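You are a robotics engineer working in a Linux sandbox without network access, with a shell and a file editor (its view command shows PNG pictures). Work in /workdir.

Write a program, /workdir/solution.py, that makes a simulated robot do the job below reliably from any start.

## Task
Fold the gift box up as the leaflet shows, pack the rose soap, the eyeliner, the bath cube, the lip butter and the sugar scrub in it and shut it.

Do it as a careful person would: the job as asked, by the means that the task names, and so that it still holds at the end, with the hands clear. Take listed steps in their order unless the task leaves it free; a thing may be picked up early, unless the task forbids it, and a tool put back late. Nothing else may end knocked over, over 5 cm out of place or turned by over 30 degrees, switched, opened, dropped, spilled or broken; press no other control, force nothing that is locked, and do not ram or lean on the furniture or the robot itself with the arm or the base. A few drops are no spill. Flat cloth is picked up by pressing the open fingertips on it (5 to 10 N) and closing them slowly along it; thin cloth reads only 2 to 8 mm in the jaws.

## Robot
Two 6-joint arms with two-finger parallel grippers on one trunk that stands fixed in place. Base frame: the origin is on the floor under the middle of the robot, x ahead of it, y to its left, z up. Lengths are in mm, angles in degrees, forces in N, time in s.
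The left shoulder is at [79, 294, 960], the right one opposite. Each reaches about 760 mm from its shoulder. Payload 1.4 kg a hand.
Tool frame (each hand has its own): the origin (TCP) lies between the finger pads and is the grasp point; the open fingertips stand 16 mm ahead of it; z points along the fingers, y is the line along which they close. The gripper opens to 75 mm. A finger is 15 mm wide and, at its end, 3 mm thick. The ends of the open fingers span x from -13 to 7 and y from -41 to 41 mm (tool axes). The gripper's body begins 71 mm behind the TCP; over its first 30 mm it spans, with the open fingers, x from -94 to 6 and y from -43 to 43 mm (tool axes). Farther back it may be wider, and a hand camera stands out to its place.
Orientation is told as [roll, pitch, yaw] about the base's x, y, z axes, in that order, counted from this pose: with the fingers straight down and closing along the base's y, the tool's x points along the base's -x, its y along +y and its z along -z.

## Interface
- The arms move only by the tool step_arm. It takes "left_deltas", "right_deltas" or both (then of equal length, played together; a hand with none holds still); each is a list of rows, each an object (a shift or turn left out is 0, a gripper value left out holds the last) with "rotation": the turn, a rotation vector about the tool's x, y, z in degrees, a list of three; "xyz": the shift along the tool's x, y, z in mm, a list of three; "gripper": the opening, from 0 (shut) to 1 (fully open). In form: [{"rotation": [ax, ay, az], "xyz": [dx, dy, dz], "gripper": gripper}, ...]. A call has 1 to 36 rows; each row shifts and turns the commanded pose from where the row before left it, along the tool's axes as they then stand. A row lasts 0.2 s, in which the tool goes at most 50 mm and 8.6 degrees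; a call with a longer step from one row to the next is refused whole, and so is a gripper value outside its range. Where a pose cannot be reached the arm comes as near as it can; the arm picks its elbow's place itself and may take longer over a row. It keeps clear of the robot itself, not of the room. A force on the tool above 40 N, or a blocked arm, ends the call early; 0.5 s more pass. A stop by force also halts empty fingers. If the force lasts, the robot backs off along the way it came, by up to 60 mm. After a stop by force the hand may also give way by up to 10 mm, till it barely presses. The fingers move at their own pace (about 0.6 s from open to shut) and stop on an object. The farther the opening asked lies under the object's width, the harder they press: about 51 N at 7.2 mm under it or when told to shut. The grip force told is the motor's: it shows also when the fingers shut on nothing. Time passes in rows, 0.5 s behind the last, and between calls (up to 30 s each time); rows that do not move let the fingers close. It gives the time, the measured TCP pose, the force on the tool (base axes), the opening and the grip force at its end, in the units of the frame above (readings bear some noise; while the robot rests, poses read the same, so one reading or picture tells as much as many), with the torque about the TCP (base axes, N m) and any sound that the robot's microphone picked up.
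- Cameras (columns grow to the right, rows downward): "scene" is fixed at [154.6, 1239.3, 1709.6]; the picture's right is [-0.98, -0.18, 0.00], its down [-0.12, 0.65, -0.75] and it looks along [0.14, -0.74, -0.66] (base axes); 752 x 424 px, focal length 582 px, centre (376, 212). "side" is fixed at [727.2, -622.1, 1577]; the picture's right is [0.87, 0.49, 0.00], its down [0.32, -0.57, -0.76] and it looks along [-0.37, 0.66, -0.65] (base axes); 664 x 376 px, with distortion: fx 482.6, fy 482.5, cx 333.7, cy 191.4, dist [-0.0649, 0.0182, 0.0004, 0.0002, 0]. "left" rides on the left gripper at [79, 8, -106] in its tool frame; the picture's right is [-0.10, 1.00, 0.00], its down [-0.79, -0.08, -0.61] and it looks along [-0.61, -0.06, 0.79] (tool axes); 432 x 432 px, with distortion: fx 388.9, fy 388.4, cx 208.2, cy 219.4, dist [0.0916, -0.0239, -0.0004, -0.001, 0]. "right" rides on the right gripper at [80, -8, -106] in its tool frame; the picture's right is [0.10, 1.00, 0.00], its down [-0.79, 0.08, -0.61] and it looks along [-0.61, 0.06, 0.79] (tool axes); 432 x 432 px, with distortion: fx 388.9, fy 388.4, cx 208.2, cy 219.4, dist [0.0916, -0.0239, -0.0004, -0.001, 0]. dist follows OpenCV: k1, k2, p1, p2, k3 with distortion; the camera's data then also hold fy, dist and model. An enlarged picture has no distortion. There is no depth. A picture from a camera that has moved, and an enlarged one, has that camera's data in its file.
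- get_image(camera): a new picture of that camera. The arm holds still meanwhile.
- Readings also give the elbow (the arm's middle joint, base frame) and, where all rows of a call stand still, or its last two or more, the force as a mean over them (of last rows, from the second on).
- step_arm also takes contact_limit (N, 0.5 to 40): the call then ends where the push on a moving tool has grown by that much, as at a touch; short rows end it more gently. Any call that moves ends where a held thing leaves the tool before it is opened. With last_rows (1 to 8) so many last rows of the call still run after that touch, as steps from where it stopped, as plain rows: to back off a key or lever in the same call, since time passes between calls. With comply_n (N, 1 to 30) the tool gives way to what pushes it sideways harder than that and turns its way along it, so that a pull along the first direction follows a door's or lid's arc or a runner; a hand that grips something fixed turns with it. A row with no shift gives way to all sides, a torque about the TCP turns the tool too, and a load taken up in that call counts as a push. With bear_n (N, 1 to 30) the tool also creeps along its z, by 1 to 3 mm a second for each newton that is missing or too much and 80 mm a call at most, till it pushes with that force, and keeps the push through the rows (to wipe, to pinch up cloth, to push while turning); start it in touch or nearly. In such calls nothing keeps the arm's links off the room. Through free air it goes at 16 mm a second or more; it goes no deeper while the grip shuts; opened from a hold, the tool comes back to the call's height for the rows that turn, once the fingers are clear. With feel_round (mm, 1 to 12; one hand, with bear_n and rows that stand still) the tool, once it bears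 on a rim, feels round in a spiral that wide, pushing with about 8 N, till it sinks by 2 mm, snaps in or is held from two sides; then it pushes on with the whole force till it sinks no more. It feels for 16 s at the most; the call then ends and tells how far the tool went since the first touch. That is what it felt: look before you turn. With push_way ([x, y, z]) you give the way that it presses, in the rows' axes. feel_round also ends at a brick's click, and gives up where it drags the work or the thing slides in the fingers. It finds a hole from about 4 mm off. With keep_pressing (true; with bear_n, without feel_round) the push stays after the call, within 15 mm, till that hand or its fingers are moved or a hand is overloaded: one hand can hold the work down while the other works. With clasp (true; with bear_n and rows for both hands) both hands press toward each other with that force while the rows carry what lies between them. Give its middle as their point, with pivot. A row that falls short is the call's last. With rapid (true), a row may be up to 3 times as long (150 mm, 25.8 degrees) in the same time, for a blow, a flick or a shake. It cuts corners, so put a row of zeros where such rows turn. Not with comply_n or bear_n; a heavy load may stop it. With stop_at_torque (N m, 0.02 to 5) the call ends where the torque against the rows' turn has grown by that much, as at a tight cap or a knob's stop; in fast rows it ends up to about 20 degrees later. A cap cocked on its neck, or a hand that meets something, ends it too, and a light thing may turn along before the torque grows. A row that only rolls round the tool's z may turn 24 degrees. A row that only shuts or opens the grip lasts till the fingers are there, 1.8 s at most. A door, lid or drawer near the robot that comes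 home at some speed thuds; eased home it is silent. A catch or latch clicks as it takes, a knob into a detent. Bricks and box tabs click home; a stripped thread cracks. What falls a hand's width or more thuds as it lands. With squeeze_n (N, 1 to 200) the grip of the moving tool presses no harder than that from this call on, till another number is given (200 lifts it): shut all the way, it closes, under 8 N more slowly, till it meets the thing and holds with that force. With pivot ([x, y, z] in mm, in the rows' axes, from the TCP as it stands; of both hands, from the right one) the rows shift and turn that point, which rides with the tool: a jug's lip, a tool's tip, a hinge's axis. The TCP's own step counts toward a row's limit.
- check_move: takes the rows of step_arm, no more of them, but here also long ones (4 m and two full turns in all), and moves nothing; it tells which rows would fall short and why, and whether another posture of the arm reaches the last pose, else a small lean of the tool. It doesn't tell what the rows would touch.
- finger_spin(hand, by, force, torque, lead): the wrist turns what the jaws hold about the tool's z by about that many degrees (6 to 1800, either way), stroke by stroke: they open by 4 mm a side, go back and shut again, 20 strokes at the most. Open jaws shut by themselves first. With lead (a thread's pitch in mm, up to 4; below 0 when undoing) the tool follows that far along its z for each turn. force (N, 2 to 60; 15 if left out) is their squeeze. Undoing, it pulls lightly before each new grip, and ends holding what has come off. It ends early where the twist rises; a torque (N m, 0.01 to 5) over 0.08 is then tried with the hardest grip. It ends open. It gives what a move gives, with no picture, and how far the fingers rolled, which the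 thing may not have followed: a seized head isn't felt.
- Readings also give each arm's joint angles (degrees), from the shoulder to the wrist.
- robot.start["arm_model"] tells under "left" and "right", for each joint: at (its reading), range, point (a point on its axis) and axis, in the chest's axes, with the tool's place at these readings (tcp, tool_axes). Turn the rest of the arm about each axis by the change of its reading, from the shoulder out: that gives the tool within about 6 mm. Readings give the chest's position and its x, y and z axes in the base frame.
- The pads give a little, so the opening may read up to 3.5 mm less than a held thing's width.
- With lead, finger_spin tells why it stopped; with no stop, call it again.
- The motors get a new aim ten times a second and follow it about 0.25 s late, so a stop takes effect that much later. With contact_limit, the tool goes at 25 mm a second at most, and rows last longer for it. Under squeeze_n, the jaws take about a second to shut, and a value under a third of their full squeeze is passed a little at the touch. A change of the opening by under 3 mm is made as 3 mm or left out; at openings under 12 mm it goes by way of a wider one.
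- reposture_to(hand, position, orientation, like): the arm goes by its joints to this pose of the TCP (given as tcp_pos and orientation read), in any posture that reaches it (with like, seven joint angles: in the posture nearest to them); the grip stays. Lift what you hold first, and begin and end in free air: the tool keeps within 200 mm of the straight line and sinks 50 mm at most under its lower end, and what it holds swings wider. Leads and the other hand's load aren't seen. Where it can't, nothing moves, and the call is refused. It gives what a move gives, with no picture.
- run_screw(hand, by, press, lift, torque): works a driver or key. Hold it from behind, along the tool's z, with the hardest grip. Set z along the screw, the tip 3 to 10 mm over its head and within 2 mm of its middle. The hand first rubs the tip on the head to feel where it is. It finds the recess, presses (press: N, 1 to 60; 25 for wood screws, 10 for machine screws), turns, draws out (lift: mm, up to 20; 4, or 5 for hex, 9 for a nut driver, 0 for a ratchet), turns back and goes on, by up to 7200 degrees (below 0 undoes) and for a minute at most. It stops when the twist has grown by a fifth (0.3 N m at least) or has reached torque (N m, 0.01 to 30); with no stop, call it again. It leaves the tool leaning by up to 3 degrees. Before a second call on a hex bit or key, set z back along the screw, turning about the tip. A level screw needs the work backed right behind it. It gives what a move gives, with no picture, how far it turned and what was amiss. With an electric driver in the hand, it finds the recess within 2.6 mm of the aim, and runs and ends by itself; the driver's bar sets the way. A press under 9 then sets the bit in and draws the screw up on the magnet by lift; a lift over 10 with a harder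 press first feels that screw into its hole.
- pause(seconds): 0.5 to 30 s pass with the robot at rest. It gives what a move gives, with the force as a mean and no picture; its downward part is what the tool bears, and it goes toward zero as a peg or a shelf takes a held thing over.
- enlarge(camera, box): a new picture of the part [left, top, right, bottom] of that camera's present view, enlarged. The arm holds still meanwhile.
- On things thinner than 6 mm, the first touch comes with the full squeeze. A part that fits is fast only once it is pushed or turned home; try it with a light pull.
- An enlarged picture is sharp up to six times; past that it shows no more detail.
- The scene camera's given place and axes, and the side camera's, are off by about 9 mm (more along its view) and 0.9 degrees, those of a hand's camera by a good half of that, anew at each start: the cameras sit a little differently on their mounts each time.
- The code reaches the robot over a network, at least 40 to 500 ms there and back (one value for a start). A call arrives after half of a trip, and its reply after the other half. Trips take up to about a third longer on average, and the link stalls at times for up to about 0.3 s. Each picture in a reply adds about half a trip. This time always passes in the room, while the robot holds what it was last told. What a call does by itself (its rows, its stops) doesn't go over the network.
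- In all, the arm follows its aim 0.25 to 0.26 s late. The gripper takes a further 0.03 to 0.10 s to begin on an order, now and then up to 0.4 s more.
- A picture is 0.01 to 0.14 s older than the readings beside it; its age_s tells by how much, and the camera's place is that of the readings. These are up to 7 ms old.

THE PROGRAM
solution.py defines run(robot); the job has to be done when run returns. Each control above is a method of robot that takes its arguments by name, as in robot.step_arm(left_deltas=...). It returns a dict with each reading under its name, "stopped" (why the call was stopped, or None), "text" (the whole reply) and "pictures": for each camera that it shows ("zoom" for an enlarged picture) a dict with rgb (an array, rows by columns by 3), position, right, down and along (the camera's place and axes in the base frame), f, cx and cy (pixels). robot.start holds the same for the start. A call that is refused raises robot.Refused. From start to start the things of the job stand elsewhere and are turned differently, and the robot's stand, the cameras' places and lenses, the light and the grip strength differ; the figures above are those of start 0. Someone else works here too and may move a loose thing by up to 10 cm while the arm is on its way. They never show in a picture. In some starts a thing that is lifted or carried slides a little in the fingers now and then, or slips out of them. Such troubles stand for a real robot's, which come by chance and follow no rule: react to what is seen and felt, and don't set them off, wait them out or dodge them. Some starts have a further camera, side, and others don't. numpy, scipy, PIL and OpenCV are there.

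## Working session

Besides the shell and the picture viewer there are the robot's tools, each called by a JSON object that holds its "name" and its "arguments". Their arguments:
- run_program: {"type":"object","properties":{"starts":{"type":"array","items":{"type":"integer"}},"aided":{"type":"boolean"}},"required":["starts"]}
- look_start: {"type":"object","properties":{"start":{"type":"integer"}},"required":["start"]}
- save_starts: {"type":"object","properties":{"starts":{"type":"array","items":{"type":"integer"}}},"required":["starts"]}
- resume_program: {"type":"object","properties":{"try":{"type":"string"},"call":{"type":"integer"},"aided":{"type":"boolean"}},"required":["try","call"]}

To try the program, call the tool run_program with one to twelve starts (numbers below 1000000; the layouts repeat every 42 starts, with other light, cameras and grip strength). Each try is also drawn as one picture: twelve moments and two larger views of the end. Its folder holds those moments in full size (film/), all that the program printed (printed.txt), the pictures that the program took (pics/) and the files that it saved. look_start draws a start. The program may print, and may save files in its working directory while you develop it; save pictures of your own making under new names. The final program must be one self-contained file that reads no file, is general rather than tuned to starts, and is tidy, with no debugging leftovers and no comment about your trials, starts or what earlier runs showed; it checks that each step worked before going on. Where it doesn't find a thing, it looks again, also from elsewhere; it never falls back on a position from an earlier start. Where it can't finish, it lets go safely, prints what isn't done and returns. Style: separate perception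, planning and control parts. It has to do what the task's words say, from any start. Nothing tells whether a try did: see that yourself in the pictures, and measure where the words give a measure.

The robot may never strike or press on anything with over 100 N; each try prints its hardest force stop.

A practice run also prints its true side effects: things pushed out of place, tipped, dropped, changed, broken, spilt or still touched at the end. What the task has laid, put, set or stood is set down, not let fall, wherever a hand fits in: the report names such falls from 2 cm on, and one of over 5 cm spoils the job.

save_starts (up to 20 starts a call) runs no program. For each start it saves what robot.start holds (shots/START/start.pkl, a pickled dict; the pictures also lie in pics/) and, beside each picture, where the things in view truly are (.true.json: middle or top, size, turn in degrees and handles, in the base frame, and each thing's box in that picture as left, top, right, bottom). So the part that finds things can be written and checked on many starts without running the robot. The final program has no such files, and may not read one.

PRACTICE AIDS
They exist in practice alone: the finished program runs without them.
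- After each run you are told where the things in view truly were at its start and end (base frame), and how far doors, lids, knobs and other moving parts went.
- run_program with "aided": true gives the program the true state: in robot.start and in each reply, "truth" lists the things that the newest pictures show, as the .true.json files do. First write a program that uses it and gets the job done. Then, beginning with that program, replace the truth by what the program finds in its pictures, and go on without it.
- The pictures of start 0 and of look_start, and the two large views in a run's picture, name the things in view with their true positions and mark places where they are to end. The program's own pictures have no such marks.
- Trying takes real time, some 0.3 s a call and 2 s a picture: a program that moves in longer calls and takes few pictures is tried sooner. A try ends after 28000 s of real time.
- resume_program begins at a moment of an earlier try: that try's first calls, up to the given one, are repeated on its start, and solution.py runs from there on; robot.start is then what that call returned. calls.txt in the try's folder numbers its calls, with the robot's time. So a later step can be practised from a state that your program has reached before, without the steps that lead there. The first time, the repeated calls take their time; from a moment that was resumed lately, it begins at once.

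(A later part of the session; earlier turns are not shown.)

```bash
cd /workdir; cat src/f_things.py src/g_paths.py src/h_folds.py
```

```text
# ======================================================================================
# Perception: the leaflet and the gifts
# ======================================================================================

def find_leaflet(view, camera):
    """Place of the leaflet's lower edge, and how well it was found."""
    image = np.log(view.rgb.min(2) + 20)
    place, score = np.array([700.0, 200, 0]), 0
    for inset, reach, step in ((25, (225, 400, 45), (25, 25, 7.5)), (10, (32, 32, 9), (8, 8, 3)), (5, (9, 9, 3), (3, 3, 1))):
        places = grid(place, reach, step)
        scores = outline_scores(view, camera, image, *rim_points(LEAFLET, inset), places, 0.35)
        place, score = places[scores.argmax()], scores.max()
    return place, score


def likeness(view, gift):
    """An image that is about 1 higher on a gift than around it."""
    if gift.hues is None:
        return -np.log(view.rgb[..., 0] + 10) / 0.3
    hue, saturation, value = np.moveaxis(cv2.cvtColor(view.rgb / 255, cv2.COLOR_RGB2HSV), -1, 0)
    half = np.ptp(gift.hues) / 2
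    return (between(wrap(hue - np.mean(gift.hues)), -half, half, 8) * saturation * value / (value + 0.06) / 0.14).astype(np.float32)


def open_to_view(view, camera, box, leaflet):
    """The pixels that are not hidden by the robot, the leaflet or the raised parts of the box."""
    free = view.free.copy()
    for corners in [put(LEAFLET, leaflet)] + [box.corners([name]) for name in NAMES]:
        if corners[:, 2].max() > TABLE_Z + 25 and camera.depth(corners).min() > 10:
            corners[:, 2] = np.maximum(corners[:, 2], TABLE_Z + 22)
            cv2.fillConvexPoly(free, cv2.convexHull(camera.project(corners).astype(np.int32)), 0)
    return free


def gift_scores(gift, level, camera, image, free, places, inset):
    """How well the outline of a gift shows at each of some places: at most 1.

    In the box only a gift's top shows its colour; its sides take that of the card.
    """
    top, outward = (put(points, places) for points in gift.rim())
    outward[..., :2] -= places[:, None, :2]
    top[..., 2] = level + gift.size[2]
    outline = top - UP * gift.size[2] * (((top - camera.position) * outward).sum(-1, keepdims=True) < 0)
    outside = camera.project(outline + inset * outward)
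    seen = camera.shows(outside) & (sample_image(free, outside) > 0.99)
    steps = [np.tanh(1.5 * (sample_image(image, camera.project(rim - inset * outward)) - sample_image(image, outside)))
             for rim in (top, outline)]
    steps = np.average(steps, 0, (0.85, 0.15) if level > TABLE_Z else (0.25, 0.75))
    return (steps * seen).sum(1) / np.maximum(seen.sum(1), 0.9 * seen.shape[1])


def find_gift(view, camera, gift, box, leaflet):
    """Where a gift most likely lies in a picture: how well it shows there, its place and its level."""
    image, free = likeness(view, gift), open_to_view(view, camera, box, leaflet)
    cells = np.stack(np.meshgrid(np.arange(130, 860, 5.0), np.arange(-520, 520, 5.0), [TABLE_Z + 12]), -1)[:, :, 0]
    pixels = camera.project(cells)
    seen = camera.shows(pixels) * (camera.depth(cells) > 40) * sample_image(free, pixels)
    values = sample_image(cv2.blur(image, (5, 5)), pixels)
    near, around = (ndimage.gaussian_filter(values * seen, size) / (ndimage.gaussian_filter(seen, size) + 1e-6)
                    for size in (gift.size[1] / 15, gift.size[1] / 5 + 2))
    blobs = (near - around) * seen
    peaks = (blobs == ndimage.maximum_filter(blobs, 9)) & (blobs > 0.15)
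    best = 0.0, None, TABLE_Z
    for cell in cells[peaks][np.argsort(-blobs[peaks])[:12 if gift.hues is None else 4]]:
        place, level = flat(cell), FLOOR_Z if box.holds(cell) else TABLE_Z
        pixel = camera.depth(cell) / camera.focal[0]
        for inset, reach, step, sweep, turning in ((4, 0.45 * gift.size[0], 4, 90, 10), (2.5, 6, 2, 12, 4), (0, 2.1, 0.7, 4, 1)):
            places = grid(place, (reach, reach, 0 if gift.round else sweep), (step, step, turning))
            scores = gift_scores(gift, level, camera, image, free, places, max(inset, 1.6 * pixel))
            weights = np.exp(100 * (scores - scores.max())) * (np.abs(places[:, 2] - places[scores.argmax(), 2]) < 25)
            place = weights @ places / weights.sum()
            if scores.max() < 0.5:
                break
        if scores.max() > best[0]:
            best = scores.max(), place, level
    return best


# ======================================================================================
# Planning: free space
# ======================================================================================

NO_FORCE = np.zeros(3)
JOINT_COST = np.array([1.0, 1.0, 0.9, 0.6, 0.5, 0.3])
PARKED = np.array([-65.0, -5.0, 100.0, 70.0, 90.0, 0.0])


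@dataclass(frozen=True, eq=False)
class Step:
    """A point on a hand's way: its true pose, its opening, and the force that a point of it presses with."""
    pose: Pose
    opening: float
    force: np.ndarray = field(default_factory=NO_FORCE.copy)
    contact: np.ndarray = field(default_factory=NO_FORCE.copy)

    def shifted(self, shift):
        return replace(self, pose=self.pose.shifted(shift))

    def pressing(self, force):
        return replace(self, force=force)

    def toward(self, other, share):
        return Step(self.pose.toward(other.pose, share), *[(1 - share) * getattr(self, name) + share * getattr(other, name)
                                                           for name in ("opening", "force", "contact")])

    def line(self, other, count):
        return [self.toward(other, (i + 1) / count) for i in range(count)]


@dataclass(frozen=True, eq=False)
class Plan:
    """Moves, one after the other or side by side, and what they cost; none if the work can't be done."""
    cost: float = np.inf
    moves: tuple = ()


def finger_lead(axes, toward, depth):
    """How far the shut fingers, at a depth behind their end, stand ahead of that end in a direction."""
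    way = toward @ axes
    return depth * (0.84 * max(-way[0], 0) + 0.16 * abs(way[1]) - way[2])


def fingertip_at(point, axes, toward, force=0.0):
    """The step at which the shut fingers, pushing toward a direction, touch a point."""
    contact = np.clip(30 * toward @ axes, [-7, -2.5, 0], [7, 2.5, 0])
    return Step(Pose.placing(contact, point, axes), 0.0, force * toward, contact)


def between_arms(centres, others):
    """Distance of spheres' centres to the spheres of the other arm, beyond a margin."""
    return (spatial.distance.cdist(centres.reshape(-1, 3), others) - RADII).min(1).reshape(centres.shape[:-1]) - 22


@dataclass(frozen=True, eq=False)
class World:
    """What the arms have to keep clear of."""
    box: Box
    leaflet: np.ndarray
    gifts: list
    models: dict
    postures: dict
    openings: dict
    doubts: dict

    def with_arm(self, side, posture, opening):
        return replace(self, postures={**self.postures, side: posture}, openings={**self.openings, side: opening})

    def alone(self, side):
        return self.with_arm(OTHER[side], None, 0)

    def without(self, *gifts):
        return replace(self, gifts=[gift for gift in self.gifts if gift not in gifts])

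    def clearance(self, side, postures, opening, work=None, load=0.0):
        """The least room around an arm in each posture, beyond the margins.

        `work` names the panels that the fingers of a working hand may touch; they may touch the table, too.
        `load` is how far a held thing stands out of the fingers.
        """
        postures, free = np.atleast_2d(postures), work is None
        centres = self.models[side].spheres(postures, opening)
        radii = RADII + load * FINGERS + self.doubts[side]
        panels = np.full(centres.shape[:2], 100.0)
        low = centres[..., 2] - radii < self.box.corners()[:, 2].max() + 60
        touched = np.outer(np.isin(NAMES, work or ()), np.broadcast_to(FINGERS, low.shape)[low])
        panels[low] = np.where(touched, 100, self.box.distances(centres[low])).min(0)
        room = [panels - (10 if free else 2), centres[..., 2] - TABLE_Z - (10 if free else np.where(FINGERS, -np.inf, 5)),
                beyond_leaflet(centres, self.leaflet) - 20, np.where(UPPER_ARM, np.inf, beyond_trunk(centres) - 5)]
        room += [gift.distance(centres) - (10 if free else 3) for gift in self.gifts]
        if self.postures[OTHER[side]] is not None:
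            other = self.models[OTHER[side]].spheres(self.postures[OTHER[side]], self.openings[OTHER[side]])
            room.append(between_arms(centres, other))
        own = np.linalg.norm(centres[:, HAND, None] - centres[:, None, UPPER_ARM], axis=-1) - RADII[HAND, None] - RADII[UPPER_ARM]
        return np.min([(np.min(room, 0) - radii).min(1), own.min((1, 2)) - 15, 2 * (joint_room(postures) - 3)], 0)

    def room(self, side, steps, work=None):
        """The least room on a hand's way; negative if it can't be gone."""
        model, openings, postures = self.models[side], [step.opening for step in steps], []
        for step in steps:
            postures.append(model.posture(step.pose))
            if joint_room(postures[-1]) < 3:
                return 2 * (joint_room(postures[-1]) - 3)
        aims = np.array([posture + model.give(posture, step.force, step.contact) for posture, step in zip(postures, steps)])
        trunk = beyond_trunk(arm_spheres(side, aims, openings)[:, ~UPPER_ARM]) - RADII[~UPPER_ARM]
        return min(self.clearance(side, postures, openings, work).min(), trunk.min() - 10, 2 * joint_room(aims).min() - 2)

    def spheres(self, side, steps):
        model = self.models[side]
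        return model.spheres(np.array([model.posture(step.pose) for step in steps]), [step.opening for step in steps])

    def effort(self, side, posture):
        """How far an arm has to turn its joints to get to a posture."""
        return np.abs((posture - self.postures[side]) * JOINT_COST).max()

    def posture(self, side, step):
        return self.models[side].posture(step.pose)

    def stiffness(self, side, step):
        return self.models[side].stiffness(self.posture(side, step))

    def route(self, side, goal, opening, load=0.0):
        """Postures that lead an arm to a goal through free space, or None."""
        start, random = self.postures[side], np.random.default_rng(0)
        ends = np.array([start, goal])
        tight = np.minimum(self.clearance(side, ends, opening, load=load) - 1, 0)

        def free_part(a, b):
            way = np.linspace(a, b, int(np.abs((b - a) * JOINT_COST).max() / 2) + 2)[1:]
            allowed = np.minimum((tight + 0.5 * np.abs((way[:, None] - ends) * JOINT_COST).max(-1)).min(1), 0)
            blocked = np.flatnonzero(self.clearance(side, way, opening, load=load) < allowed)
            return (way[max(blocked[0] - 2, 0)] if blocked[0] > 1 else None, False) if len(blocked) else (b, True)

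        def extend(tree, target):
            branch = min(tree, key=lambda path: np.linalg.norm((path[-1] - target) * JOINT_COST))
            end, whole = free_part(branch[-1], target)
            if end is not None:
                tree.append(branch + [end])
            return end is not None, whole

        trees = [[start]], [[goal]]
        path = [start, goal] if free_part(start, goal)[1] else None
        for attempt in range(400):
            if path:
                break
            grown, met = trees[attempt % 2], trees[1 - attempt % 2]
            target = grown[0][0] + random.normal([0, -12, -6, 8, 0, 0], 6 + attempt / 6)
            if extend(grown, np.clip(target, JOINT_LOW + 4, JOINT_HIGH - 4))[0] and extend(met, grown[-1][-1])[1]:
                path = trees[0][-1] + trees[1][-1][-2::-1]
        while path and (skips := [i for i in range(1, len(path) - 1) if free_part(path[i - 1], path[i + 1])[1]]):
            del path[skips[0]]
        return path and path[1:]


def lookouts(world, side, targets, distances, random, count=40):
    """Free postures from which a hand's camera sees one of some points, from within a range of distances."""
    postures = []
    for _ in range(15 * count):
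        axes = turn([*random.uniform(-45, 45, 2), 0]) @ hand_axes(heading(random.uniform(0, 360)))
        sight = axes @ LENS_ALONG[side]
        if sight[2] < -0.55:
            eye = targets[random.integers(len(targets))] - sight * random.uniform(*distances)
            postures.append(world.models[side].posture(Pose.placing(LENS[side], eye, axes)))
    postures = np.array(postures)[joint_room(np.array(postures)) > 8]
    return postures[world.clearance(side, postures, JAWS) > 8][:count] if len(postures) else postures


# ======================================================================================
# Planning: folding with one hand
# ======================================================================================
# A crease keeps about two thirds of what it is bent beyond 15 degrees, so each flap is bent well past upright.

HOLD = 21.0
HOVER = 72.0


def rest_angle(peak):
    return max(0.65 * (peak - 15), 0.0)


@dataclass(frozen=True)
class Flap:
    """A flap that one hand can fold: the panel it hangs on, its creases, and spots on its crease and edge."""
    parent: str
    creases: tuple
    hinge: tuple
    edge: tuple
    spots: tuple
    peak: float

    def section(self, box, spot=0.0):
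        """Point on the crease, outward direction, length and angle of the flap at a spot along it."""
        outward = flat(PANELS[self.creases[0]].outward)
        along = spot * np.abs(cross(outward, UP))[:2]
        hinge, edge = box.on(self.parent, *(self.hinge + along)), box.on(self.creases[-1], *(self.edge + along))
        outward, chord = box.axes @ outward, edge - hinge
        return hinge + UP * CARD / 2, outward, np.linalg.norm(chord), np.degrees(np.arctan2(chord[2], chord @ outward))

    def angle(self, box):
        return self.section(box)[3]


FLAPS = {"inner": Flap("front", ("top", "inner"), (0, -139.5), (0, -197.4), (0, -12, 12), 150),
         "tuck": Flap("lid", ("tuck",), (0, 302.4), (0, 347.3), (0, -25, 25), 112)}
for _name, _sign in (("right", 1), ("left", -1)):
    FLAPS[_name + " side"] = Flap("base", (_name + " side",), (81.5 * _sign, 0), (134.6 * _sign, 0), (0, -40, 40), 148)
    FLAPS[_name + " wing"] = Flap("lid", (_name + " wing",), (76.8 * _sign, 237), (122.2 * _sign, 237), (0, -25, 25), 150)


@dataclass(frozen=True, eq=False)
class Stroke:
    """One hand bends a flap: the inner finger holds the card down, the outer one carries the flap's edge up.

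    The hand tilts, as far as `top`, about the inner fingertip, which stands `inside` the crease.
    """
    side: str
    flap: Flap
    spot: float
    hinge: np.ndarray
    outward: np.ndarray
    length: float
    angle: float
    top: float
    lean: float
    flip: int

    def renewed(self, box):
        hinge, outward, _, _ = self.flap.section(box, self.spot)
        return replace(self, hinge=hinge, outward=outward)

    def at(self, tilt, width, load=0.0):
        contact = np.array([7 * np.sign(self.lean), -self.flip * (width / 2 + 2.5), 0])
        anchor = self.hinge - self.outward * (self.inside + 2.5)
        return Step(Pose.placing(contact, anchor, hand_axes(self.outward, tilt, self.lean, self.flip)), width, -load * UP, contact)

    @property
    def hover(self):
        return self.start.shifted(UP * HOVER)

    def press(self):
        return self.start.pressing(-7 * UP).line(self.start.pressing(-self.load * UP), 2)

    def release(self):
        opened = self.at(self.last_tilt, JAWS)
        return (self.steps()[-1].line(opened.pressing(-7 * UP), 4) + [opened]
                + opened.line(self.at(self.last_tilt / 2, JAWS).shifted(UP * HOVER / 2), 4) + [replace(self.hover, opening=JAWS)])

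    def key_steps(self):
        return [self.at(self.top + 4, self.start.opening, self.load), self.start.pressing(-self.load * UP), self.at(self.top, JAWS), self.hover]

    def room(self, world):
        return world.room(self.side, self.key_steps(), (self.flap.parent, *self.flap.creases))


class Pry(Stroke):
    """The stroke for a flap that lies low: its edge is squeezed toward the crease and sticks to the outer pad."""
    inside, load, squeeze, best_top, seconds = 2.0, HOLD, 14.0, 50, 0

    @property
    def outcome(self):
        return self.angle + 14, 12

    @property
    def span(self):
        return self.inside + self.length * cosd(self.angle)

    @property
    def first_tilt(self):
        """The tilt at which the inner fingertip is on the card and the outer one on the table."""
        return -np.degrees(CARD / (self.span + 7))

    @property
    def last_tilt(self):
        return self.top

    @property
    def start(self):
        return self.at(self.first_tilt, self.span + 7)

    @property
    def peak(self):
        return self.angle + self.top

    def steps(self):
        gripped = self.at(self.first_tilt, self.span, HOLD)
        seated = replace(gripped, contact=gripped.contact * [1, -1, 1])
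        way = [self.start.pressing(-HOLD * UP), gripped]
        if self.angle < 4:
            way += gripped.line(seated, 2) + seated.line(gripped, 2)
        way += [self.at(tilt, self.span - 2, HOLD) for tilt in (0, 4, 8, 13, *np.linspace(18, self.top, int(self.top / 7)))]
        return [replace(step, opening=self.span - 18) for step in way]


class Sweep(Stroke):
    """The stroke for a flap that stands half up: the outer finger sweeps it over toward the inner one."""

    @property
    def squeeze(self):
        return 17.0 if self.flap.peak > 100 else 6.0

    @property
    def seconds(self):
        return 5 if self.peak > 139 else 2 if self.flap.peak < 100 else 0

    @property
    def outcome(self):
        return (83, 4) if self.flap.peak < 100 else (max(rest_angle(self.peak) - 3, self.angle), 12)

    @property
    def load(self):
        return HOLD if self.inside < 36 else 14.0

    @property
    def best_top(self):
        return 25 if self.flap.peak < 100 else 45 if self.inside < 36 else 35

    @property
    def inside(self):
        return min(JAWS - 7 - self.length * cosd(self.angle), self.length + 4, 52)

    @property
    def last_tilt(self):
        return self.bends()[-1][0]

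    @property
    def start(self):
        return self.at(0, JAWS)

    @property
    def peak(self):
        return self.flap.peak if self.inside * sind(self.top) > 16 else min(self.flap.peak, 92 + self.top)

    def width(self, tilt, angle):
        """The jaws' width at which the outer finger holds the flap at an angle."""
        if angle - tilt <= 90:
            return self.inside * cosd(tilt) + self.length * cosd(angle - tilt) + 1.5 * sind(angle - tilt) - 3 * sind(tilt)
        return (self.inside * sind(angle) + 1.5) / sind(angle - tilt)

    def bends(self):
        """Tilt of the hand and angle of the flap along the stroke; at first the flap's edge sticks to the pad."""
        tilts = np.linspace(0, self.top, int(self.top / 4) + 2)
        carried = tilts + np.degrees(np.arcsin(np.minimum(sind(self.angle) + self.inside * sind(tilts) / self.length, 0.8)))
        way = [(tilt, max(angle, self.angle)) for tilt, angle in zip(tilts, carried) if angle < self.peak]
        radius = 0.72 * self.length
        for angle in np.linspace(way[-1][1], self.peak, int((self.peak - way[-1][1]) / 5) + 2)[1:]:
            tilt = np.degrees(np.arctan2(radius * sind(angle), self.inside + radius * cosd(angle)))
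            way.append((min(self.top, tilt) if angle > 130 else self.top, angle))
        return way

    def steps(self):
        way = []
        for tilt, angle in self.bends():
            over = np.clip((angle - 100) / 40, 0, 1)
            step = self.at(tilt, self.width(tilt, angle), self.load + over * (HOLD + 2 - self.load))
            way.append(replace(step, opening=max(step.opening - 8 - 8 * over, 0)))
        return self.start.pressing(-self.load * UP).line(way[0], 3) + way[1:]


def plan_stroke(world, flap, side="left"):
    """The stroke that bends a flap well, in a posture in which the arm is not too stiff to dose its push."""
    best, kind = Plan(), Pry if flap.angle(world.box) < 30 else Sweep
    for lean, spot, flip in itertools.product((0, 15, -15, 30), flap.spots, (1, -1)):
        stroke = kind(side, flap, spot, *flap.section(world.box, spot), 0, lean, flip)
        if joint_room(world.models[side].posture(stroke.start.pose)) < 3:
            continue
        cost = (0.4 * abs(lean) + 0.04 * abs(spot)
                + (12 if kind is Pry else 6) * max(world.stiffness(side, stroke.start) - 1.8, 0))
        for top in range(stroke.best_top, 20, -5):
            if cost >= best.cost:
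                break
            stroke = replace(stroke, top=top)
            room = stroke.room(world.alone(side))
            if room > 0 and cost + 0.3 * max(10 - room, 0) < best.cost:
                best = Plan(cost + 0.3 * max(10 - room, 0), (stroke,))
            cost += 5
    return best
```

```bash
cd /workdir; cat src/i_pairs.py src/k_hands.py
```

```text
# ======================================================================================
# Planning: folding with two hands
# ======================================================================================

@dataclass(frozen=True, eq=False)
class Move:
    """What one hand does: it comes from `hover` to the first of its steps; `work` names the panels it may touch."""
    side: str
    hover: Step
    steps: list
    work: tuple
    cost: float
    boxes: list = None

    def key_steps(self):
        return self.steps[:-1:max(len(self.steps) // 8, 1)] + [self.steps[-1], self.hover]

    def room(self, world):
        if not self.boxes:
            return world.room(self.side, self.key_steps(), self.work)
        room = replace(world, box=self.boxes[0]).room(self.side, [self.hover, self.steps[0]], self.work)
        for i in np.linspace(len(self.steps) - 1, 0, 5).astype(int)[:-1]:
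            if room > 0:
                room = min(room, replace(world, box=self.boxes[i]).room(self.side, [self.steps[i]], self.work))
        return room


def feasible(world, moves, count):
    """The cheapest moves that an arm can make, with their cost and spheres."""
    found = []
    for move in sorted(moves, key=lambda move: move.cost):
        room = move.room(world)
        if room > 0:
            found.append((move.cost + 0.5 * max(12 - room, 0), move, world.spheres(move.side, move.key_steps())))
            if len(found) == count:
                break
    return found


def plan_one(world, moves):
    """The best of some moves while the other arm stays where it is."""
    plans = [Plan(cost + 0.03 * world.effort(move.side, world.posture(move.side, move.hover)), (move,))
             for cost, move, _ in feasible(world, moves, 10)]
    return min(plans, key=lambda plan: plan.cost, default=Plan())


def plan_pair(world, holds, moves):
    """The best pair of a hold for one hand and a move for the other."""
    best, pairs = Plan(), []
    for side in SIGN:
        if found := feasible(world.alone(side), [move for move in moves if move.side == side], 30):
            pairs += itertools.product(feasible(world.alone(OTHER[side]), [hold for hold in holds if hold.side != side], 200), found)
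    for (hold_cost, hold, holding), (move_cost, move, moving) in sorted(pairs, key=lambda pair: pair[0][0] + pair[1][0]):
        if hold_cost + move_cost >= best.cost:
            break
        room = (between_arms(moving, holding[0]) - RADII).min()
        cost = hold_cost + move_cost + 0.5 * max(20 - room, 0)
        if room > 0 and cost < best.cost:
            best = Plan(cost, (hold, move))
    return best


def holds_on(box, side, spots, force):
    """Ways to press panels that lie on the table down with the shut fingers; a spot is panel, u, v and cost."""
    holds = []
    for (name, u, v, cost), yaw, lean in itertools.product(spots, range(0, 360, 30), (0, 15, -15, 28, -28)):
        step = fingertip_at(box.at(u, v, CARD), hand_axes(heading(yaw), 0, lean), -UP, force)
        hover = step.pressing(NO_FORCE).shifted(UP * HOVER)
        holds.append(Move(side, hover, [step], (name, "front", "top"), cost + 0.5 * abs(lean)))
    return holds


def ear_pushes(box, side, ear, peak):
    """Ways to push an ear round with the shut fingers.

    At first the fingertips lead and push low, or else the side wall would tip in and jam the ear on the card below.
    """
    signs = np.sign(PANELS[ear].hinge)
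    angles = np.linspace(box[ear] - 24, peak, int((peak - box[ear]) / 12) + 4)
    bent = [box.bent({ear: angle}) for angle in angles]
    touches = [(b.on(ear, *signs * [81.5 + 12, 83.2 + 44], -CARD / 2), b.rotations[INDEX[ear], :, 2]) for b in bent]
    touches = [(flat(point, max(point[2], TABLE_Z + 11)), toward) for point, toward in touches]
    outward, inward = signs[0] * box.axes[:, 0], -signs[1] * box.axes[:, 1]
    moves = []
    for yaw, lean, slant in itertools.product(range(-120, 121, 20), (0, 12, -12, 24), (0, 8, 16, -10)):
        upright = hand_axes(turn(UP * yaw) @ cross(inward, UP), 0, lean)
        slanted = [turn(cross(UP, outward) * slant * np.clip((100 - angle) / 70, 0, 1)) @ upright for angle in angles]
        early = max(finger_lead(axes, unit(flat(toward)), 38) for axes, (_, toward) in zip(slanted[1:5], touches[1:]))
        leads = [max(finger_lead(axes, toward, 38), 0) for axes, (_, toward) in zip(slanted, touches)]
        if max(leads) < 26:
            steps = [fingertip_at(point - toward * lead, axes, toward, 0.01 * max(angle, 0))
                     for (point, toward), lead, axes, angle in zip(touches, leads, slanted, angles)]
            cost = 0.2 * abs(lean) + 0.1 * abs(slant) + 0.4 * max(leads[5:], default=0) + max(early + 2, 0)
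            moves.append(Move(side, steps[0].shifted(UP * 60), steps, (ear,), cost))
    return moves


def plan_ear(world, ear):
    """One hand holds the blank down while the other pushes an ear in."""
    box, sign = world.box, np.sign(PANELS[ear].hinge[0])
    if "front" in ear:
        holds = holds_on(box, "left", [("base", -30 * sign, 40, 0), ("back", 0, 125, 0), ("lid", 0, 170, 3)], 22)
        holds += holds_on(box, "right", [("inner", -55 * sign, -175, 10), ("inner", -20 * sign, -185, 10)], 22)
    else:
        holds = holds_on(box, "right", [("front", u, -120, 0) for u in (0, -45, 45)], 22)
    return plan_pair(world, holds, [move for side in SIGN for move in ear_pushes(box, side, ear, 150)])


# Angles of the front wall, its top and the inner wall; how far out the finger bears on that; tilt and opening of the hand.
ROLL = ((50, 3, 20, 24, 42, 0), (70, 3, 20, 27, 30, 0), (86, 4, 22, 29, 15, 0), (89, 13, 38, 30, 10, 26), (87, 28, 42, 33, 8, 46),
        (85, 36, 56, 36, 5, 52), (85, 38, 75, 37, 0, 52), (86, 42, 92, 38, 0, 46), (88, 46, 106, 39, 0, 36), (89, 52, 116, 41, 0, 24),
        (90, 58, 120, 43, 0, 13))
FRONT_WALL = ("front", "top", "inner", "left front ear", "right front ear")
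CREASE = 120.0  # the moment at which a long crease yields, in N mm


def front_rolls(box, side):
    """Ways to raise the front wall and roll the inner wall over the ears.

    The shut fingers lift the flap and carry it up. Then the jaws open: the inner finger wipes the inner wall over and
    down, starting near its root so that the wall's top bends first, and the outer one comes down behind the wall.
    """
    outward = -box.axes[:, 1]
    _, reach, height = box.local(box.on("inner", 0, -197.4, -CARD / 2))
    low = max(height / 2 - 2, 4)
    keys = [(box.at(0, v, up), NO_FORCE, tilt, 0) for v, up, tilt in ((reach - 10, low, 45), (reach + 8, low, 45), (-168, 28, 48))]
    for front, top, inner, radius, tilt, opening in ROLL:
        bent = box.bent({"front": front, "top": top, "inner": inner})
        slope = front + top + inner
        wipe = np.clip(abs(slope - 180) / 60, 0, 0.5)
        force = np.array([0, -wipe, 1]) * CREASE / (radius + 7) if opening else UP * CREASE / (radius + 60)
        keys.append((bent.on("inner", 0, -146.3 - radius, -CARD / 2 - 2.5 * max(sind(slope - tilt), 0)),
                     bent.rotations[INDEX["inner"]] @ force, tilt, opening))
    moves = []
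    for u, lean, flip in itertools.product((-50, -42, -56), (22, 30, 14), (1, -1)):
        steps = []
        for point, force, tilt, opening in keys:
            contact = np.array([7 * np.sign(lean), -flip * opening / 2, 0])
            pose = Pose.placing(contact, point + u * box.axes[:, 0], hand_axes(outward, -tilt, lean, flip))
            steps.append(Step(pose, opening, force, contact))
        moves.append(Move(side, steps[0].shifted(UP * 45), steps + [replace(steps[-1], opening=0)], FRONT_WALL,
                          0.3 * abs(u + 50) + 0.8 * abs(lean - 22)))
    return moves


def ridge_presses(box, side):
    """Ways to press the far end of the rolled wall's top down with the shut fingers."""
    presses = []
    for u, yaw, lean, tilt in itertools.product((72, 64), range(0, 360, 15), (0, 12, -12, 24, -24), (0, 12, -12)):
        step = Step(Pose(box.at(u, -80, 60), box.axes @ hand_axes(heading(yaw), tilt, lean)), 0)
        presses.append(Move(side, step.shifted(UP * 40), [step], FRONT_WALL + ("right side",),
                            0.4 * abs(lean) + 0.4 * abs(tilt) + 20 * abs(sind(yaw))))
    return presses


def plan_roll(world):
    """The left hand holds the floor down while the right one rolls the front wall, and then presses that wall home."""
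    box = world.box
    rolled = replace(world, box=box.bent(dict(zip(FRONT_WALL, ROLL[-1][:3]))))
    rolls, presses = [], ridge_presses(box, "left")
    for _, roll, _ in feasible(world.alone("right"), front_rolls(box, "right"), 4):
        pinch = roll.steps[-2]
        press = plan_one(rolled.with_arm("right", world.posture("right", pinch), pinch.opening), presses)
        if press.moves:
            rolls.append(replace(roll, cost=roll.cost + press.cost))
    spots = [("base", u, v, 0.1 * (v - 30) + 0.2 * (u + 45)) for u in (0, -25, -45) for v in (30, 48)]
    return plan_pair(world, holds_on(box, "left", spots, 26), rolls)


# ======================================================================================
# Control: arms and cameras
# ======================================================================================

class Trouble(Exception):
    """A step could not be done."""


class Hands:
    """Drives the arms to true poses, and takes pictures."""

    def __init__(self, robot, belief):
        self.robot, self.belief, self.reading = robot, belief, dict(robot.start)
        self.aims = {side: self.posture(side) for side in SIGN}
        self.trims = {side: np.zeros(6) for side in SIGN}
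        self.jaws = {side: self.width(side) for side in SIGN}
        self.progress, self.clicks = 0, 0
        self.samples = {name: self._view(name, picture) for name, picture in robot.start["pictures"].items()}

    def posture(self, side):
        return np.delete(np.array(self.reading[side + "_joint angles"], float), 2)

    def width(self, side):
        return self.reading[side + "_width"]

    def strain(self, side):
        """The torques with which the joints press on something."""
        return (self.aims[side] - self.trims[side] - self.posture(side)) / MOTOR_GIVE

    def pose(self, side):
        return self.belief.model(side).pose(self.posture(side) - GEAR_GIVE * self.strain(side))

    def step(self, side):
        return Step(self.pose(side), self.jaws[side])

    def picture(self, name, box=None):
        reply = self._call("enlarge", camera=name, box=box) if box else self._call("get_image", camera=name)
        return self._view(name, reply["pictures"]["zoom" if box else name])

    def wait(self, seconds):
        for done in range(0, seconds, 30):
            self._call("pause", seconds=min(seconds - done, 30))

    def travel(self, side, path, opening):
        """Go through free air by way of some postures; tells whether the arm got there."""
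        self.trims[side] = np.zeros(6)
        last = path[-1] + ((path[-2] if len(path) > 1 else self.aims[side]) - path[-1]) * 0.03
        if not self._play({side: [(posture, opening) for posture in path[:-1] + [last, path[-1]]]}):
            return False
        self.anchor(side)
        return True

    def anchor(self, side):
        """After a stop the robot may aim elsewhere than it is thought to; a free hand shows where."""
        for _ in range(2):
            goal = self.aims[side]
            shift, angle = hand_pose(side, goal).gap(hand_pose(side, self.posture(side)))
            if shift > 6 or angle > 2:
                self.aims[side] = self.posture(side)
                self._play({side: [(goal, self.jaws[side])]})

    def follow(self, ways, **options):
        """Take one hand or both through steps, each in a row or more; tells whether they went all the way."""
        return self._play({side: [(self._aim(side, step), step.opening) for step in steps]
                           for side, steps in ways.items()}, **options)

    def insist(self, ways, **options):
        """Like follow, but it goes on where the robot stops because the card has slid in the jaws."""
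        idle = {side: [(self.aims[side], self.jaws[side])] for side in SIGN if side not in ways}
        trims = dict(self.trims)
        while not self.follow(ways, **options):
            if "left the tool" not in str(self.reading["stopped"]) or idle and not self._play(idle):
                return False
            self.trims = dict(trims)
            ways = {side: steps[min(self.progress, len(steps) - 1):] for side, steps in ways.items()}
        return True

    def move(self, side, step, pace=30.0, **options):
        """Go straight to a step, by `pace` mm a row."""
        start = self.step(side)
        shift, angle = start.pose.gap(step.pose)
        return self.follow({side: start.line(step, int(max(shift / pace, angle / 7)) + 1)}, **options)

    def grip(self, side, opening, **options):
        """Work the jaws while the hand keeps its aim."""
        return self._play({side: [(self.aims[side], opening)] * 3}, **options)

    def settle(self, side, step, tolerance=1.0):
        """Work off what the joints' friction leaves between a free hand and its goal."""
        model = self.belief.model(side)
        goal = model.posture(step.pose, exact=True)
        for _ in range(4):
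            shift, angle = model.pose(self.posture(side)).gap(step.pose)
            if shift < tolerance and angle < 0.6 * tolerance:
                break
            trim = self.trims[side] + goal - self.posture(side)
            self.trims[side] = trim / max(np.abs(trim).max() / 3, 1)
            self.follow({side: [step]})

    def touch(self, side, step):
        """Come down till the hand's contact point lightly touches; tells how much higher than the step it does."""
        above = step.shifted(9 * UP)
        self.move(side, above)
        self.settle(side, above)
        depth = 0.5 + 5 / self.belief.model(side).stiffness(self.posture(side))
        way = above.line(step.shifted(-depth * UP), 4)
        for _ in range(4):
            self.follow({side: way})
            height = self.pose(side).at(step.contact)[2] - step.pose.at(step.contact)[2]
            if self.reading[side + "_wrist_force"][2] > 4:
                break
            way = [way[-1].shifted(-2 * UP)]
        return height

    def _aim(self, side, step):
        model = self.belief.model(side)
        posture = model.posture(step.pose, exact=True)
        return posture + model.give(posture, step.force, step.contact) + self.trims[side]

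    def _play(self, ways, **options):
        rows, ends = {side: [] for side in ways}, []
        aims, jaws = dict(self.aims), dict(self.jaws)
        for goals in zip(*ways.values()):
            goals = dict(zip(ways, goals))
            for count in itertools.count(1):
                parts = {side: self._rows(side, aims[side], goal[0], count) for side, goal in goals.items()}
                if all(np.linalg.norm(row["xyz"]) < 48 and np.linalg.norm(row["rotation"]) < 8.4
                       for part in parts.values() for row in part):
                    break
            for side, (aim, opening) in goals.items():
                if abs(opening - ways[side][-1][1]) < 3:
                    opening = ways[side][-1][1]
                if abs(opening - jaws[side]) >= 3 or (opening != jaws[side] and opening in (0, JAWS)):
                    parts[side][0]["gripper"], jaws[side] = float(np.clip(opening / JAWS, 0, 1)), opening
                rows[side] += parts[side]
                aims[side] = aim
            ends.append(len(rows[side]))
        for first in range(0, ends[-1], 36):
            reply = self._call("step_arm", **{side + "_deltas": rows[side][first:first + 36] for side in rows}, **options)
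            if reply["stopped"] or "out of reach" in reply["text"]:
                for side in SIGN if reply["stopped"] else ways:
                    self.aims[side], self.trims[side] = self.posture(side), np.zeros(6)
                self.jaws.update({side: self.width(side) for side in ways})
                row = re.search(r"in row (\d+)", str(reply["stopped"]))
                self.progress = np.searchsorted(ends, first + int(row[1]) if row else ends[-1])
                return False
        self.aims, self.jaws = aims, jaws
        return True

    @staticmethod
    def _rows(side, start, goal, count):
        if np.array_equal(start, goal):
            return [{"xyz": [0.0] * 3, "rotation": [0.0] * 3} for _ in range(count)]
        poses = [hand_pose(side, posture).backed(TIP_AHEAD) for posture in np.linspace(start, goal, count + 1)]
        return [{"xyz": ((b.point - a.point) @ a.axes).tolist(), "rotation": turn_vector(a.axes.T @ b.axes).tolist()}
                for a, b in zip(poses, poses[1:])]

    def _call(self, tool, **arguments):
        reply = getattr(self.robot, tool)(**arguments)
        self.reading.update(reply)
        self.clicks += "".join(re.findall(r"heard:.*", reply["text"])).count("click")
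        return reply

    def _view(self, name, picture):
        return View(name, picture, {side: self.posture(side) for side in SIGN}, {side: self.width(side) for side in SIGN})
```

```bash
cd /workdir; cat src/j_lid.py
```

```text
# ======================================================================================
# Planning: the lid
# ======================================================================================

LID_LENGTH = 162.9
UPRIGHT, LEANING, HALF_SHUT, TUCKED = 92.0, 145.0, 155.0, 171.0


def slanted(axes, toward, angle):
    """A hand's axes with the wrist swung toward a level direction."""
    return turn(cross(UP, toward) * angle) @ axes


def swung(box, angle):
    """The box with the lid swung up from the table: first the back wall rises, then the lid bends. At 180 it is shut."""
    return box.bent({"back": min(angle, 90), "lid": max(angle - 90, 0)})


def lid_lifts(box, side, peak=62):
    """Ways to take the lid by its tuck, lift it off the table with the back wall, and let it down till it rests."""
    angles = np.r_[np.linspace(box["back"], peak, 14), np.linspace(peak, rest_angle(peak), 6)[1:]]
    boxes = [box.bent({"back": angle, "tuck": min(box["tuck"], max(110 - angle, box["tuck"] - 20))}) for angle in angles]
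    moves = []
    for u, lean, flip in itertools.product((0, -35, 35), (0, 15, -15, 30, -30), (1, -1)):
        steps = [Step(Pose(b.on("tuck", u, 302.4 + 20) + b.rotations[INDEX["lid"], :, 1] * b["back"] / 30,
                           hand_axes(box.axes[:, 1], b["back"] + b["lid"] + b["tuck"] - 90, lean, flip)), 0) for b in boxes]
        steps[0] = replace(steps[0], opening=24)
        moves.append(Move(side, Step(steps[0].pose.backed(50), 24), steps, ("tuck",), 0.1 * abs(u) + 0.4 * abs(lean), boxes))
    return moves


def lid_push(box, axes, u, reach):
    """The step at which the shut fingers bear on the outside of the lid, `reach` from its crease."""
    toward = box.rotations[INDEX["lid"], :, 2]
    lead = max(finger_lead(axes, toward, LID_LENGTH - reach), 0)
    return fingertip_at(box.on("lid", u, 139.5 + reach, -CARD / 2 - lead), axes, toward, CREASE / reach)


def lid_pushes(box, side, until):
    """Ways to push the lid up and over from behind."""
    angles = np.linspace(box["back"] + box["lid"] - 8, until, 25)
    boxes = [swung(box, angle) for angle in angles]
    moves = []
    for u, yaw, slant in itertools.product((0, 30, -30), range(0, 360, 30), (35, 25, 45)):
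        upright = box.axes @ hand_axes(heading(yaw))
        steps = [lid_push(b, slanted(upright, box.axes[:, 1], np.interp(angle, (100, 150), (slant, 20))), u, 130)
                 for angle, b in zip(angles, boxes)]
        lead = finger_lead(steps[0].pose.axes, boxes[0].rotations[INDEX["lid"], :, 2], 33)
        moves.append(Move(side, steps[0].pressing(NO_FORCE).shifted(25 * (UP + box.axes[:, 1])), steps, ("lid", "tuck"),
                          0.1 * abs(u) + 0.3 * abs(slant - 35) + 0.5 * lead, boxes))
    return moves


def lid_follows(push, box, reach):
    """Where the hand that made a push bears on the lid later on."""
    pose = push.steps[-1].pose
    return lid_push(box, pose.axes, box.local(pose.point)[0], reach)


def ridge_holds(box, side):
    """Ways to hold the box down by the top of its front wall, leaning out of the lid's way."""
    holds = []
    for u, yaw, slant in itertools.product((0, -30, 30), range(0, 360, 30), (28, 22)):
        axes = slanted(box.axes @ hand_axes(heading(yaw)), -box.axes[:, 1], slant)
        step = fingertip_at(box.at(u, -83, 56), axes, -UP, 15)
        boxes = [swung(box, angle) for angle in (110, 125, 135, LEANING)]
        holds.append(Move(side, step.pressing(NO_FORCE).shifted(UP * 30), [step] * 4, FRONT_WALL,
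                          0.1 * abs(u) + 0.5 * finger_lead(axes, box.axes[:, 1], 30), boxes))
    return holds


def tuck_pushes(box, side, peak=108):
    """Ways to push the tuck in while the lid is held half shut, and to go down with it till its end is in the box."""
    first = box["back"] + box["lid"]
    keys = [(first, angle, 30) for angle in np.linspace(box["tuck"] - 28, peak, 10)]
    keys += [(angle, peak, reach) for angle, reach in np.linspace((first, 30), (TUCKED, 20), 8)[1:]]
    boxes = [swung(box, angle).bent({"tuck": tuck}) for angle, tuck, _ in keys]
    moves = []
    for u, yaw, slant in itertools.product((0, -25, 25), range(0, 360, 30), (28, 20, 36)):
        axes = slanted(box.axes @ hand_axes(heading(yaw)), -box.axes[:, 1], slant)
        steps = [fingertip_at(b.on("tuck", u, 302.4 + reach, -CARD / 2), axes, b.rotations[INDEX["tuck"], :, 2],
                              CREASE / reach * np.clip((tuck - box["tuck"]) / 70, 0, 1)) for b, (_, tuck, reach) in zip(boxes, keys)]
        lead = finger_lead(axes, box.axes[:, 1], 30)
        if lead < -4:
            moves.append(Move(side, steps[0].shifted(UP * 25), steps, ("tuck", "lid") + FRONT_WALL,
                              0.1 * abs(u) + 0.3 * abs(slant - 28) + 0.5 * lead, boxes))
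    return moves


def plan_shut(world):
    """The right hand holds the box while the left one pushes the lid over, and must then find room at the tuck."""
    box = world.box
    plan = plan_pair(world, ridge_holds(box, "right"), lid_pushes(box, "left", LEANING))
    if not plan.moves:
        return plan
    half = swung(box, HALF_SHUT)
    holding = world.posture("left", lid_follows(plan.moves[1], half, 55))
    tuck = plan_one(replace(world, box=half).with_arm("left", holding, 0), tuck_pushes(half, "right"))
    return Plan(plan.cost + tuck.cost, tuck.moves and plan.moves + tuck.moves)


def plan_lift(world):
    """The right hand holds the floor down while the left one lifts the lid, where the box can then be packed and shut."""
    box = world.box
    lifted = replace(world, box=swung(box, 35))
    later = packing_cost(lifted)
    if later == np.inf or (later := later + plan_shut(lifted).cost) == np.inf:
        return Plan()
    spots = [("base", u, v, 0.1 * abs(v) + 0.1 * abs(u)) for u in (0, -40, 40) for v in (-45, -20)]
    holds = [replace(hold, steps=2 * hold.steps, boxes=[box, swung(box, UPRIGHT)]) for hold in holds_on(box, "right", spots, 18)]
    plan = plan_pair(world, holds, lid_lifts(box, "left"))
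    return Plan(plan.cost + later, plan.moves)


# ======================================================================================
# Planning: the gifts
# ======================================================================================

BEDS = {"rose soap": (-28, 36), "eyeliner": (0, -48), "bath cube": (34, 36), "lip butter": (-30, -11), "sugar scrub": (29, -10)}
LOW_CARRY, HIGH_CARRY = 30.0, 72.0


@dataclass(frozen=True, eq=False)
class Grip:
    """A hand's hold on a gift: the bearing of the jaws in the gift's axes, and the hand's lean and tilt.

    Jaws that come askew turn the gift as they close.
    """
    side: str
    gift: Gift
    across: float
    lean: float
    skew: float
    tilt: float

    @property
    def width(self):
        return self.gift.size[0 if self.across % 180 == 0 else 1]

    @property
    def place(self):
        return self.gift.place + [0, 0, self.skew]

    def step(self, place, level, opening=0.0):
        """Where the hand is when the gift lies at a place."""
        axes = hand_axes(heading(place[2] + self.across), self.tilt, self.lean)
        height = 4 + 6 * cosd(self.lean) + 7 * abs(sind(self.lean)) + self.width / 2 * abs(sind(self.tilt))
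        return Step(Pose.placing([0, 0, -6], flat(place, level + height), axes), opening)

    def around(self, gap):
        width = self.width if self.gift.round else (self.width + 20 * abs(sind(self.skew))) / cosd(self.skew)
        return self.step(self.place, self.gift.level, min(width + 2 * gap, JAWS))


def grips(world, gift):
    """The holds that can be taken on a gift where it lies, each with its cost; awkward ones only if there are few others."""
    found = []
    bearings = range(0, 360, 30) if gift.round else (90, 270, 0, 180) if gift.size[0] < 62 else (90, 270)
    plain = (0, 15, -15, 30, -30, 42, -45), (0,), (0,)
    awkward = range(-45, 46, 9), (0, 10, -10, 20, -20, 32, -32), (0, 14, -14)
    for choices in (plain, awkward):
        for side, across, lean, skew, tilt in itertools.product(SIGN, bearings, *choices) if len(found) < 2 else ():
            grip = Grip(side, gift, across, lean, skew, tilt)
            step = grip.around(9)
            room = world.without(gift).alone(side).room(side, [step, step.shifted(UP * 50)], ("base",))
            if room > 0 and abs(skew) <= 72 - grip.width:
                cost = 0.5 * (abs(lean) + grip.width - min(room, 10)) + abs(skew) + 2 * abs(tilt)
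                found.append((cost + 0.03 * world.effort(side, world.posture(side, step)), grip))
    return sorted(found, key=lambda pair: pair[0])


def carry_way(world, grip, place, level):
    """Steps that take a gift low over the table, and over the wall of the box where they must, to a place; or None."""
    gift, box, radius = grip.gift, world.box, grip.gift.radius
    start, goal = np.r_[grip.place, gift.level], np.r_[place, level]
    middle = (start + goal)[:2] / 2
    for via in (middle, box.at(0, -160)[:2], middle - [80, 0], middle - [160, 60]):
        legs = np.linalg.norm([via - start[:2], goal[:2] - via], axis=1)
        count = int(max(legs.sum() / 18, abs(goal[2] - start[2]) / 7)) + 3
        way = np.linspace(start, goal, count)
        for axis in (0, 1):
            way[:, axis] = np.interp(np.linspace(0, legs.sum(), count), (0, legs[0], legs.sum()), (start[axis], via[axis], goal[axis]))
        centres = np.c_[way[:, :2], np.full(count, TABLE_Z + LOW_CARRY + 10)]
        way[:, 3] = TABLE_Z + np.interp(box.distances(centres).min(0) - radius, (30, 75), (HIGH_CARRY, LOW_CARRY))
        centres[:, 2] = way[:, 3] + radius
        if min(beyond_leaflet(centres - UP * radius, world.leaflet).min() - 15, box.distances(centres).min() - 4) < radius:
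            continue
        way = np.r_[np.linspace(start, way[0], 4)[1:-1], way, np.linspace(way[-1], goal, 5)[1:]]
        steps = [grip.step(point[:3], point[3], grip.width) for point in way]
        if world.room(grip.side, steps[::-2], ("base",)) > 0:
            return [replace(step, opening=0) for step in steps]
    return None


def plan_carry(world, gift, goals, level, holds=None):
    """The best hold on a gift and the way on which it takes the gift to one of some places (x, y, yaw, cost), or None."""
    options = []
    for cost, grip in holds or grips(world, gift):
        free = world.without(gift).alone(grip.side)
        for *place, extra in goals:
            for turned in wrap(place[2] - grip.place[2]) + np.array([0, -360, 360]):
                if abs(turned) < 200:
                    options.append((cost + extra + 0.03 * abs(turned), grip, free, np.r_[place[:2], grip.place[2] + turned]))
    best, best_cost = None, np.inf
    for cost, grip, free, place in sorted(options, key=lambda option: option[0]):
        if cost - 12 >= best_cost:
            break
        released = grip.step(place, level, grip.width + 8)
        room = free.room(grip.side, [released, released.shifted(UP * HOVER)], ("base",))
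        if room > 0 and cost - 2 * min(room, 6) < best_cost and (steps := carry_way(free, grip, place, level)):
            best, best_cost = (grip, place, steps), cost - 2 * min(room, 6)
    return best


def beds(box, gift):
    """Places for a gift in the box, with their costs."""
    turns = range(0, 360, 30) if gift.round else range(0, 360, gift.period)
    return [(*box.at(*BEDS[gift.name])[:2], box.place[2] + turned, 0) for turned in turns]


def packing_cost(world):
    """How far the right hand has to lean to reach the farthest bed."""
    gift = next(gift for gift in all_gifts() if BEDS[gift.name] == max(BEDS.values()))
    gift.found(np.array(beds(world.box, gift)[0][:3]), FLOOR_Z)
    return min((0.6 * max(abs(grip.lean) - 25, 0) for _, grip in grips(world, gift) if grip.side == "right"), default=np.inf)


# ======================================================================================
# Planning: where to work
# ======================================================================================

HOME = np.array([395.0, 135.0, 0.0])  # where both arms reach the box well
SIDES = ("left side", "right side")
EARS = ("left back ear", "right back ear", "right front ear", "left front ear")
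WINGS = ("left wing", "right wing")
MOVING_COST = 14.0


class Table:
    """The part of the table's top that is known to be there: around the things on it, and in front of the robot."""
    DIRECTIONS = np.array([heading(side + skew) for side in range(0, 360, 90) for skew in (-15, 0, 15)])

    def __init__(self, box, leaflet, gifts):
        points = np.vstack([box.corners(), put(LEAFLET, leaflet), [gift.middle for gift in gifts], [[300, 0, 0], [300, 400, 0]]])
        self.reaches = (points @ self.DIRECTIONS.T).max(0) + 30

    def holds(self, points, radius=0.0):
        return (points @ self.DIRECTIONS.T + radius < self.reaches).all(-1)


def slide(box, place):
    """The box on its way to a place."""
    count = int(max(np.linalg.norm((place - box.place)[:2]) / 14, abs(place[2] - box.place[2]) / 3)) + 2
    return [box.moved(between) for between in np.linspace(box.place, place, count)]


def pulls(boxes, side):
    """Ways to slide the box by a side wall that stands."""
    moves = []
    for name, v, lean, flip in itertools.product(SIDES, (0, 35, -35), (0, 15, -15, 30, -30), (1, -1)):
        if boxes[0][name] > 60:
            sign = PANELS[name].outward[0]
            steps = [Step(Pose(box.on(name, sign * 104, v), hand_axes(sign * box.axes[:, 0], box[name] - 90, lean, flip)), 0) for box in boxes]
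            steps[0] = replace(steps[0], opening=30)
            moves.append(Move(side, steps[0].shifted(UP * 55), steps, (name,), 0.05 * abs(v - 20) + 0.3 * abs(lean), boxes))
    return moves


def drags(boxes, side):
    """Ways to slide the flat blank with the open fingertips; it follows best if they bear on its middle."""
    moves, lying = [], tuple(name for name in NAMES if boxes[0].corners([name])[:, 2].max() < FLOOR_Z + 2)
    for u, v, yaw, lean in itertools.product((0, -40, 40, -80), (60, 20, 110), range(0, 360, 30), (0, 15, -15, 30)):
        contact = np.array([7.0 * np.sign(lean), 0, 0])
        poses = [Pose.placing(contact, box.at(u, v, CARD), box.axes @ hand_axes(heading(yaw), 0, lean)) for box in boxes]
        pull = (poses[-1].point - poses[0].point) / max(np.linalg.norm(poses[-1].point - poses[0].point), 15)
        steps = [Step(pose, JAWS, 12 * (0.4 * pull - UP), contact) for pose in poses]
        moves.append(Move(side, Step(poses[0], JAWS).shifted(UP * HOVER), steps, lying, 0.2 * np.hypot(u, v - 60) + 0.4 * abs(lean), boxes))
    return moves


def plan_slide(world, place):
    boxes = slide(world.box, place)
    return plan_one(world.alone("left"), pulls(boxes, "left") or drags(boxes, "left"))


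def beyond_work(points, boxes, spheres):
    """Distance of points to some states of the box and to the spheres of arms at work."""
    distances = [box.distances(points).min(0) for box in boxes]
    return np.min(distances + [(spatial.distance.cdist(points, centres) - RADII).min(1) for centres in spheres], 0)


def in_the_way(gifts, boxes, spheres=()):
    distances = beyond_work(np.array([gift.middle for gift in gifts]), boxes, spheres)
    return [gift for gift, distance in zip(gifts, distances) if distance < gift.radius + 18 and gift.level == TABLE_Z]


def best_place(world, table, planner):
    """The place for the box at which some work is best done, if it is worth moving for, and the plan for that work there.

    Gifts count as a cost only, since they can be set aside.
    """
    box, bare = world.box, world.without(*world.gifts)
    chosen, best_plan = None, planner(bare)
    best_cost = best_plan.cost
    places = grid(HOME, (100, 180, 20), (20, 45, 10))
    extras = (MOVING_COST + (0 if max(box[name] for name in SIDES) > 60 else 25)
              + np.linalg.norm((places - HOME) * [0.12, 0.06, 0.35], axis=1))
    gap = min(beyond_leaflet(box.carry(EDGE_PANEL, EDGE_POINT), world.leaflet).min() - 2, 15)
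    for extra, place in sorted(zip(extras, places), key=lambda pair: pair[0]):
        if extra + 0.8 * min(best_plan.cost, 28) >= best_cost:
            break
        boxes = [box.moved(between) for between in np.linspace(box.place, place, 6)[1:]]
        if (not table.holds(boxes[-1].corners(["base", "lid"])).all()
                or min(beyond_leaflet(b.carry(EDGE_PANEL, EDGE_POINT), world.leaflet).min() for b in boxes) < gap):
            continue
        extra += 6 * len(in_the_way(world.gifts, boxes))
        plan = planner(replace(bare, box=boxes[-1]))
        if extra + plan.cost < best_cost:
            nearby = max(planner(replace(bare, box=box.moved(place + shift * X))).cost for shift in (-6, 6))
            cost = extra + plan.cost + np.clip(nearby - plan.cost, 0, 15)
            if cost < best_cost and plan_slide(bare, place).moves:
                chosen, best_plan, best_cost = place, plan, cost
    return chosen, best_plan


def aside_places(world, table, gift, boxes, spheres):
    """Free places for a gift, with their costs: best is well clear of all later work, and easy to reach."""
    points = grid((430, -200, TABLE_Z + 10), (250, 250, 0), (25, 25, 1))
    gaps = np.min([other.distance(points) for other in world.gifts if other is not gift], 0) - gift.radius
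    free = (table.holds(points, gift.radius) & (beyond_work(points, boxes, spheres) > gift.radius + 30) & (gaps > 20)
            & (beyond_leaflet(points, world.leaflet) > gift.radius + 30))
    later = beyond_work(points, [Box.blank(*HOME), Box.blank(*HOME - 60 * Y)], ()) - gift.radius
    costs = 0.4 * np.maximum(70 - later, 0) + 0.3 * np.maximum(45 - gaps, 0) + 0.03 * np.linalg.norm(points - gift.middle, axis=1)
    reach = np.linalg.norm((points - SHOULDER["right"])[:, :2], axis=1)
    costs += 0.1 * np.maximum(reach - 520, 0) + 0.3 * np.maximum(290 - points[:, 0], 0)
    free &= reach < 630
    chosen = np.flatnonzero(free)[np.argsort(costs[free])[:40]]
    return [(*points[i, :2], gift.place[2] + turned, costs[i]) for i in chosen for turned in (0, -45, 45)]


def packing_goals(world, table, gift):
    """Where to carry a gift next, and at what level: to its bed, or first to a place where it can be gripped for that."""
    goals = beds(world.box, gift)
    if plan_carry(world, gift, goals, FLOOR_Z):
        return goals, FLOOR_Z
    halts = (halt for halt in aside_places(world, table, gift, [world.box], ())
             if plan_carry(world.without(gift), replace(gift, place=np.array(halt[:3]), level=TABLE_Z), goals, FLOOR_Z))
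    return list(itertools.islice(halts, 20)), TABLE_Z
```

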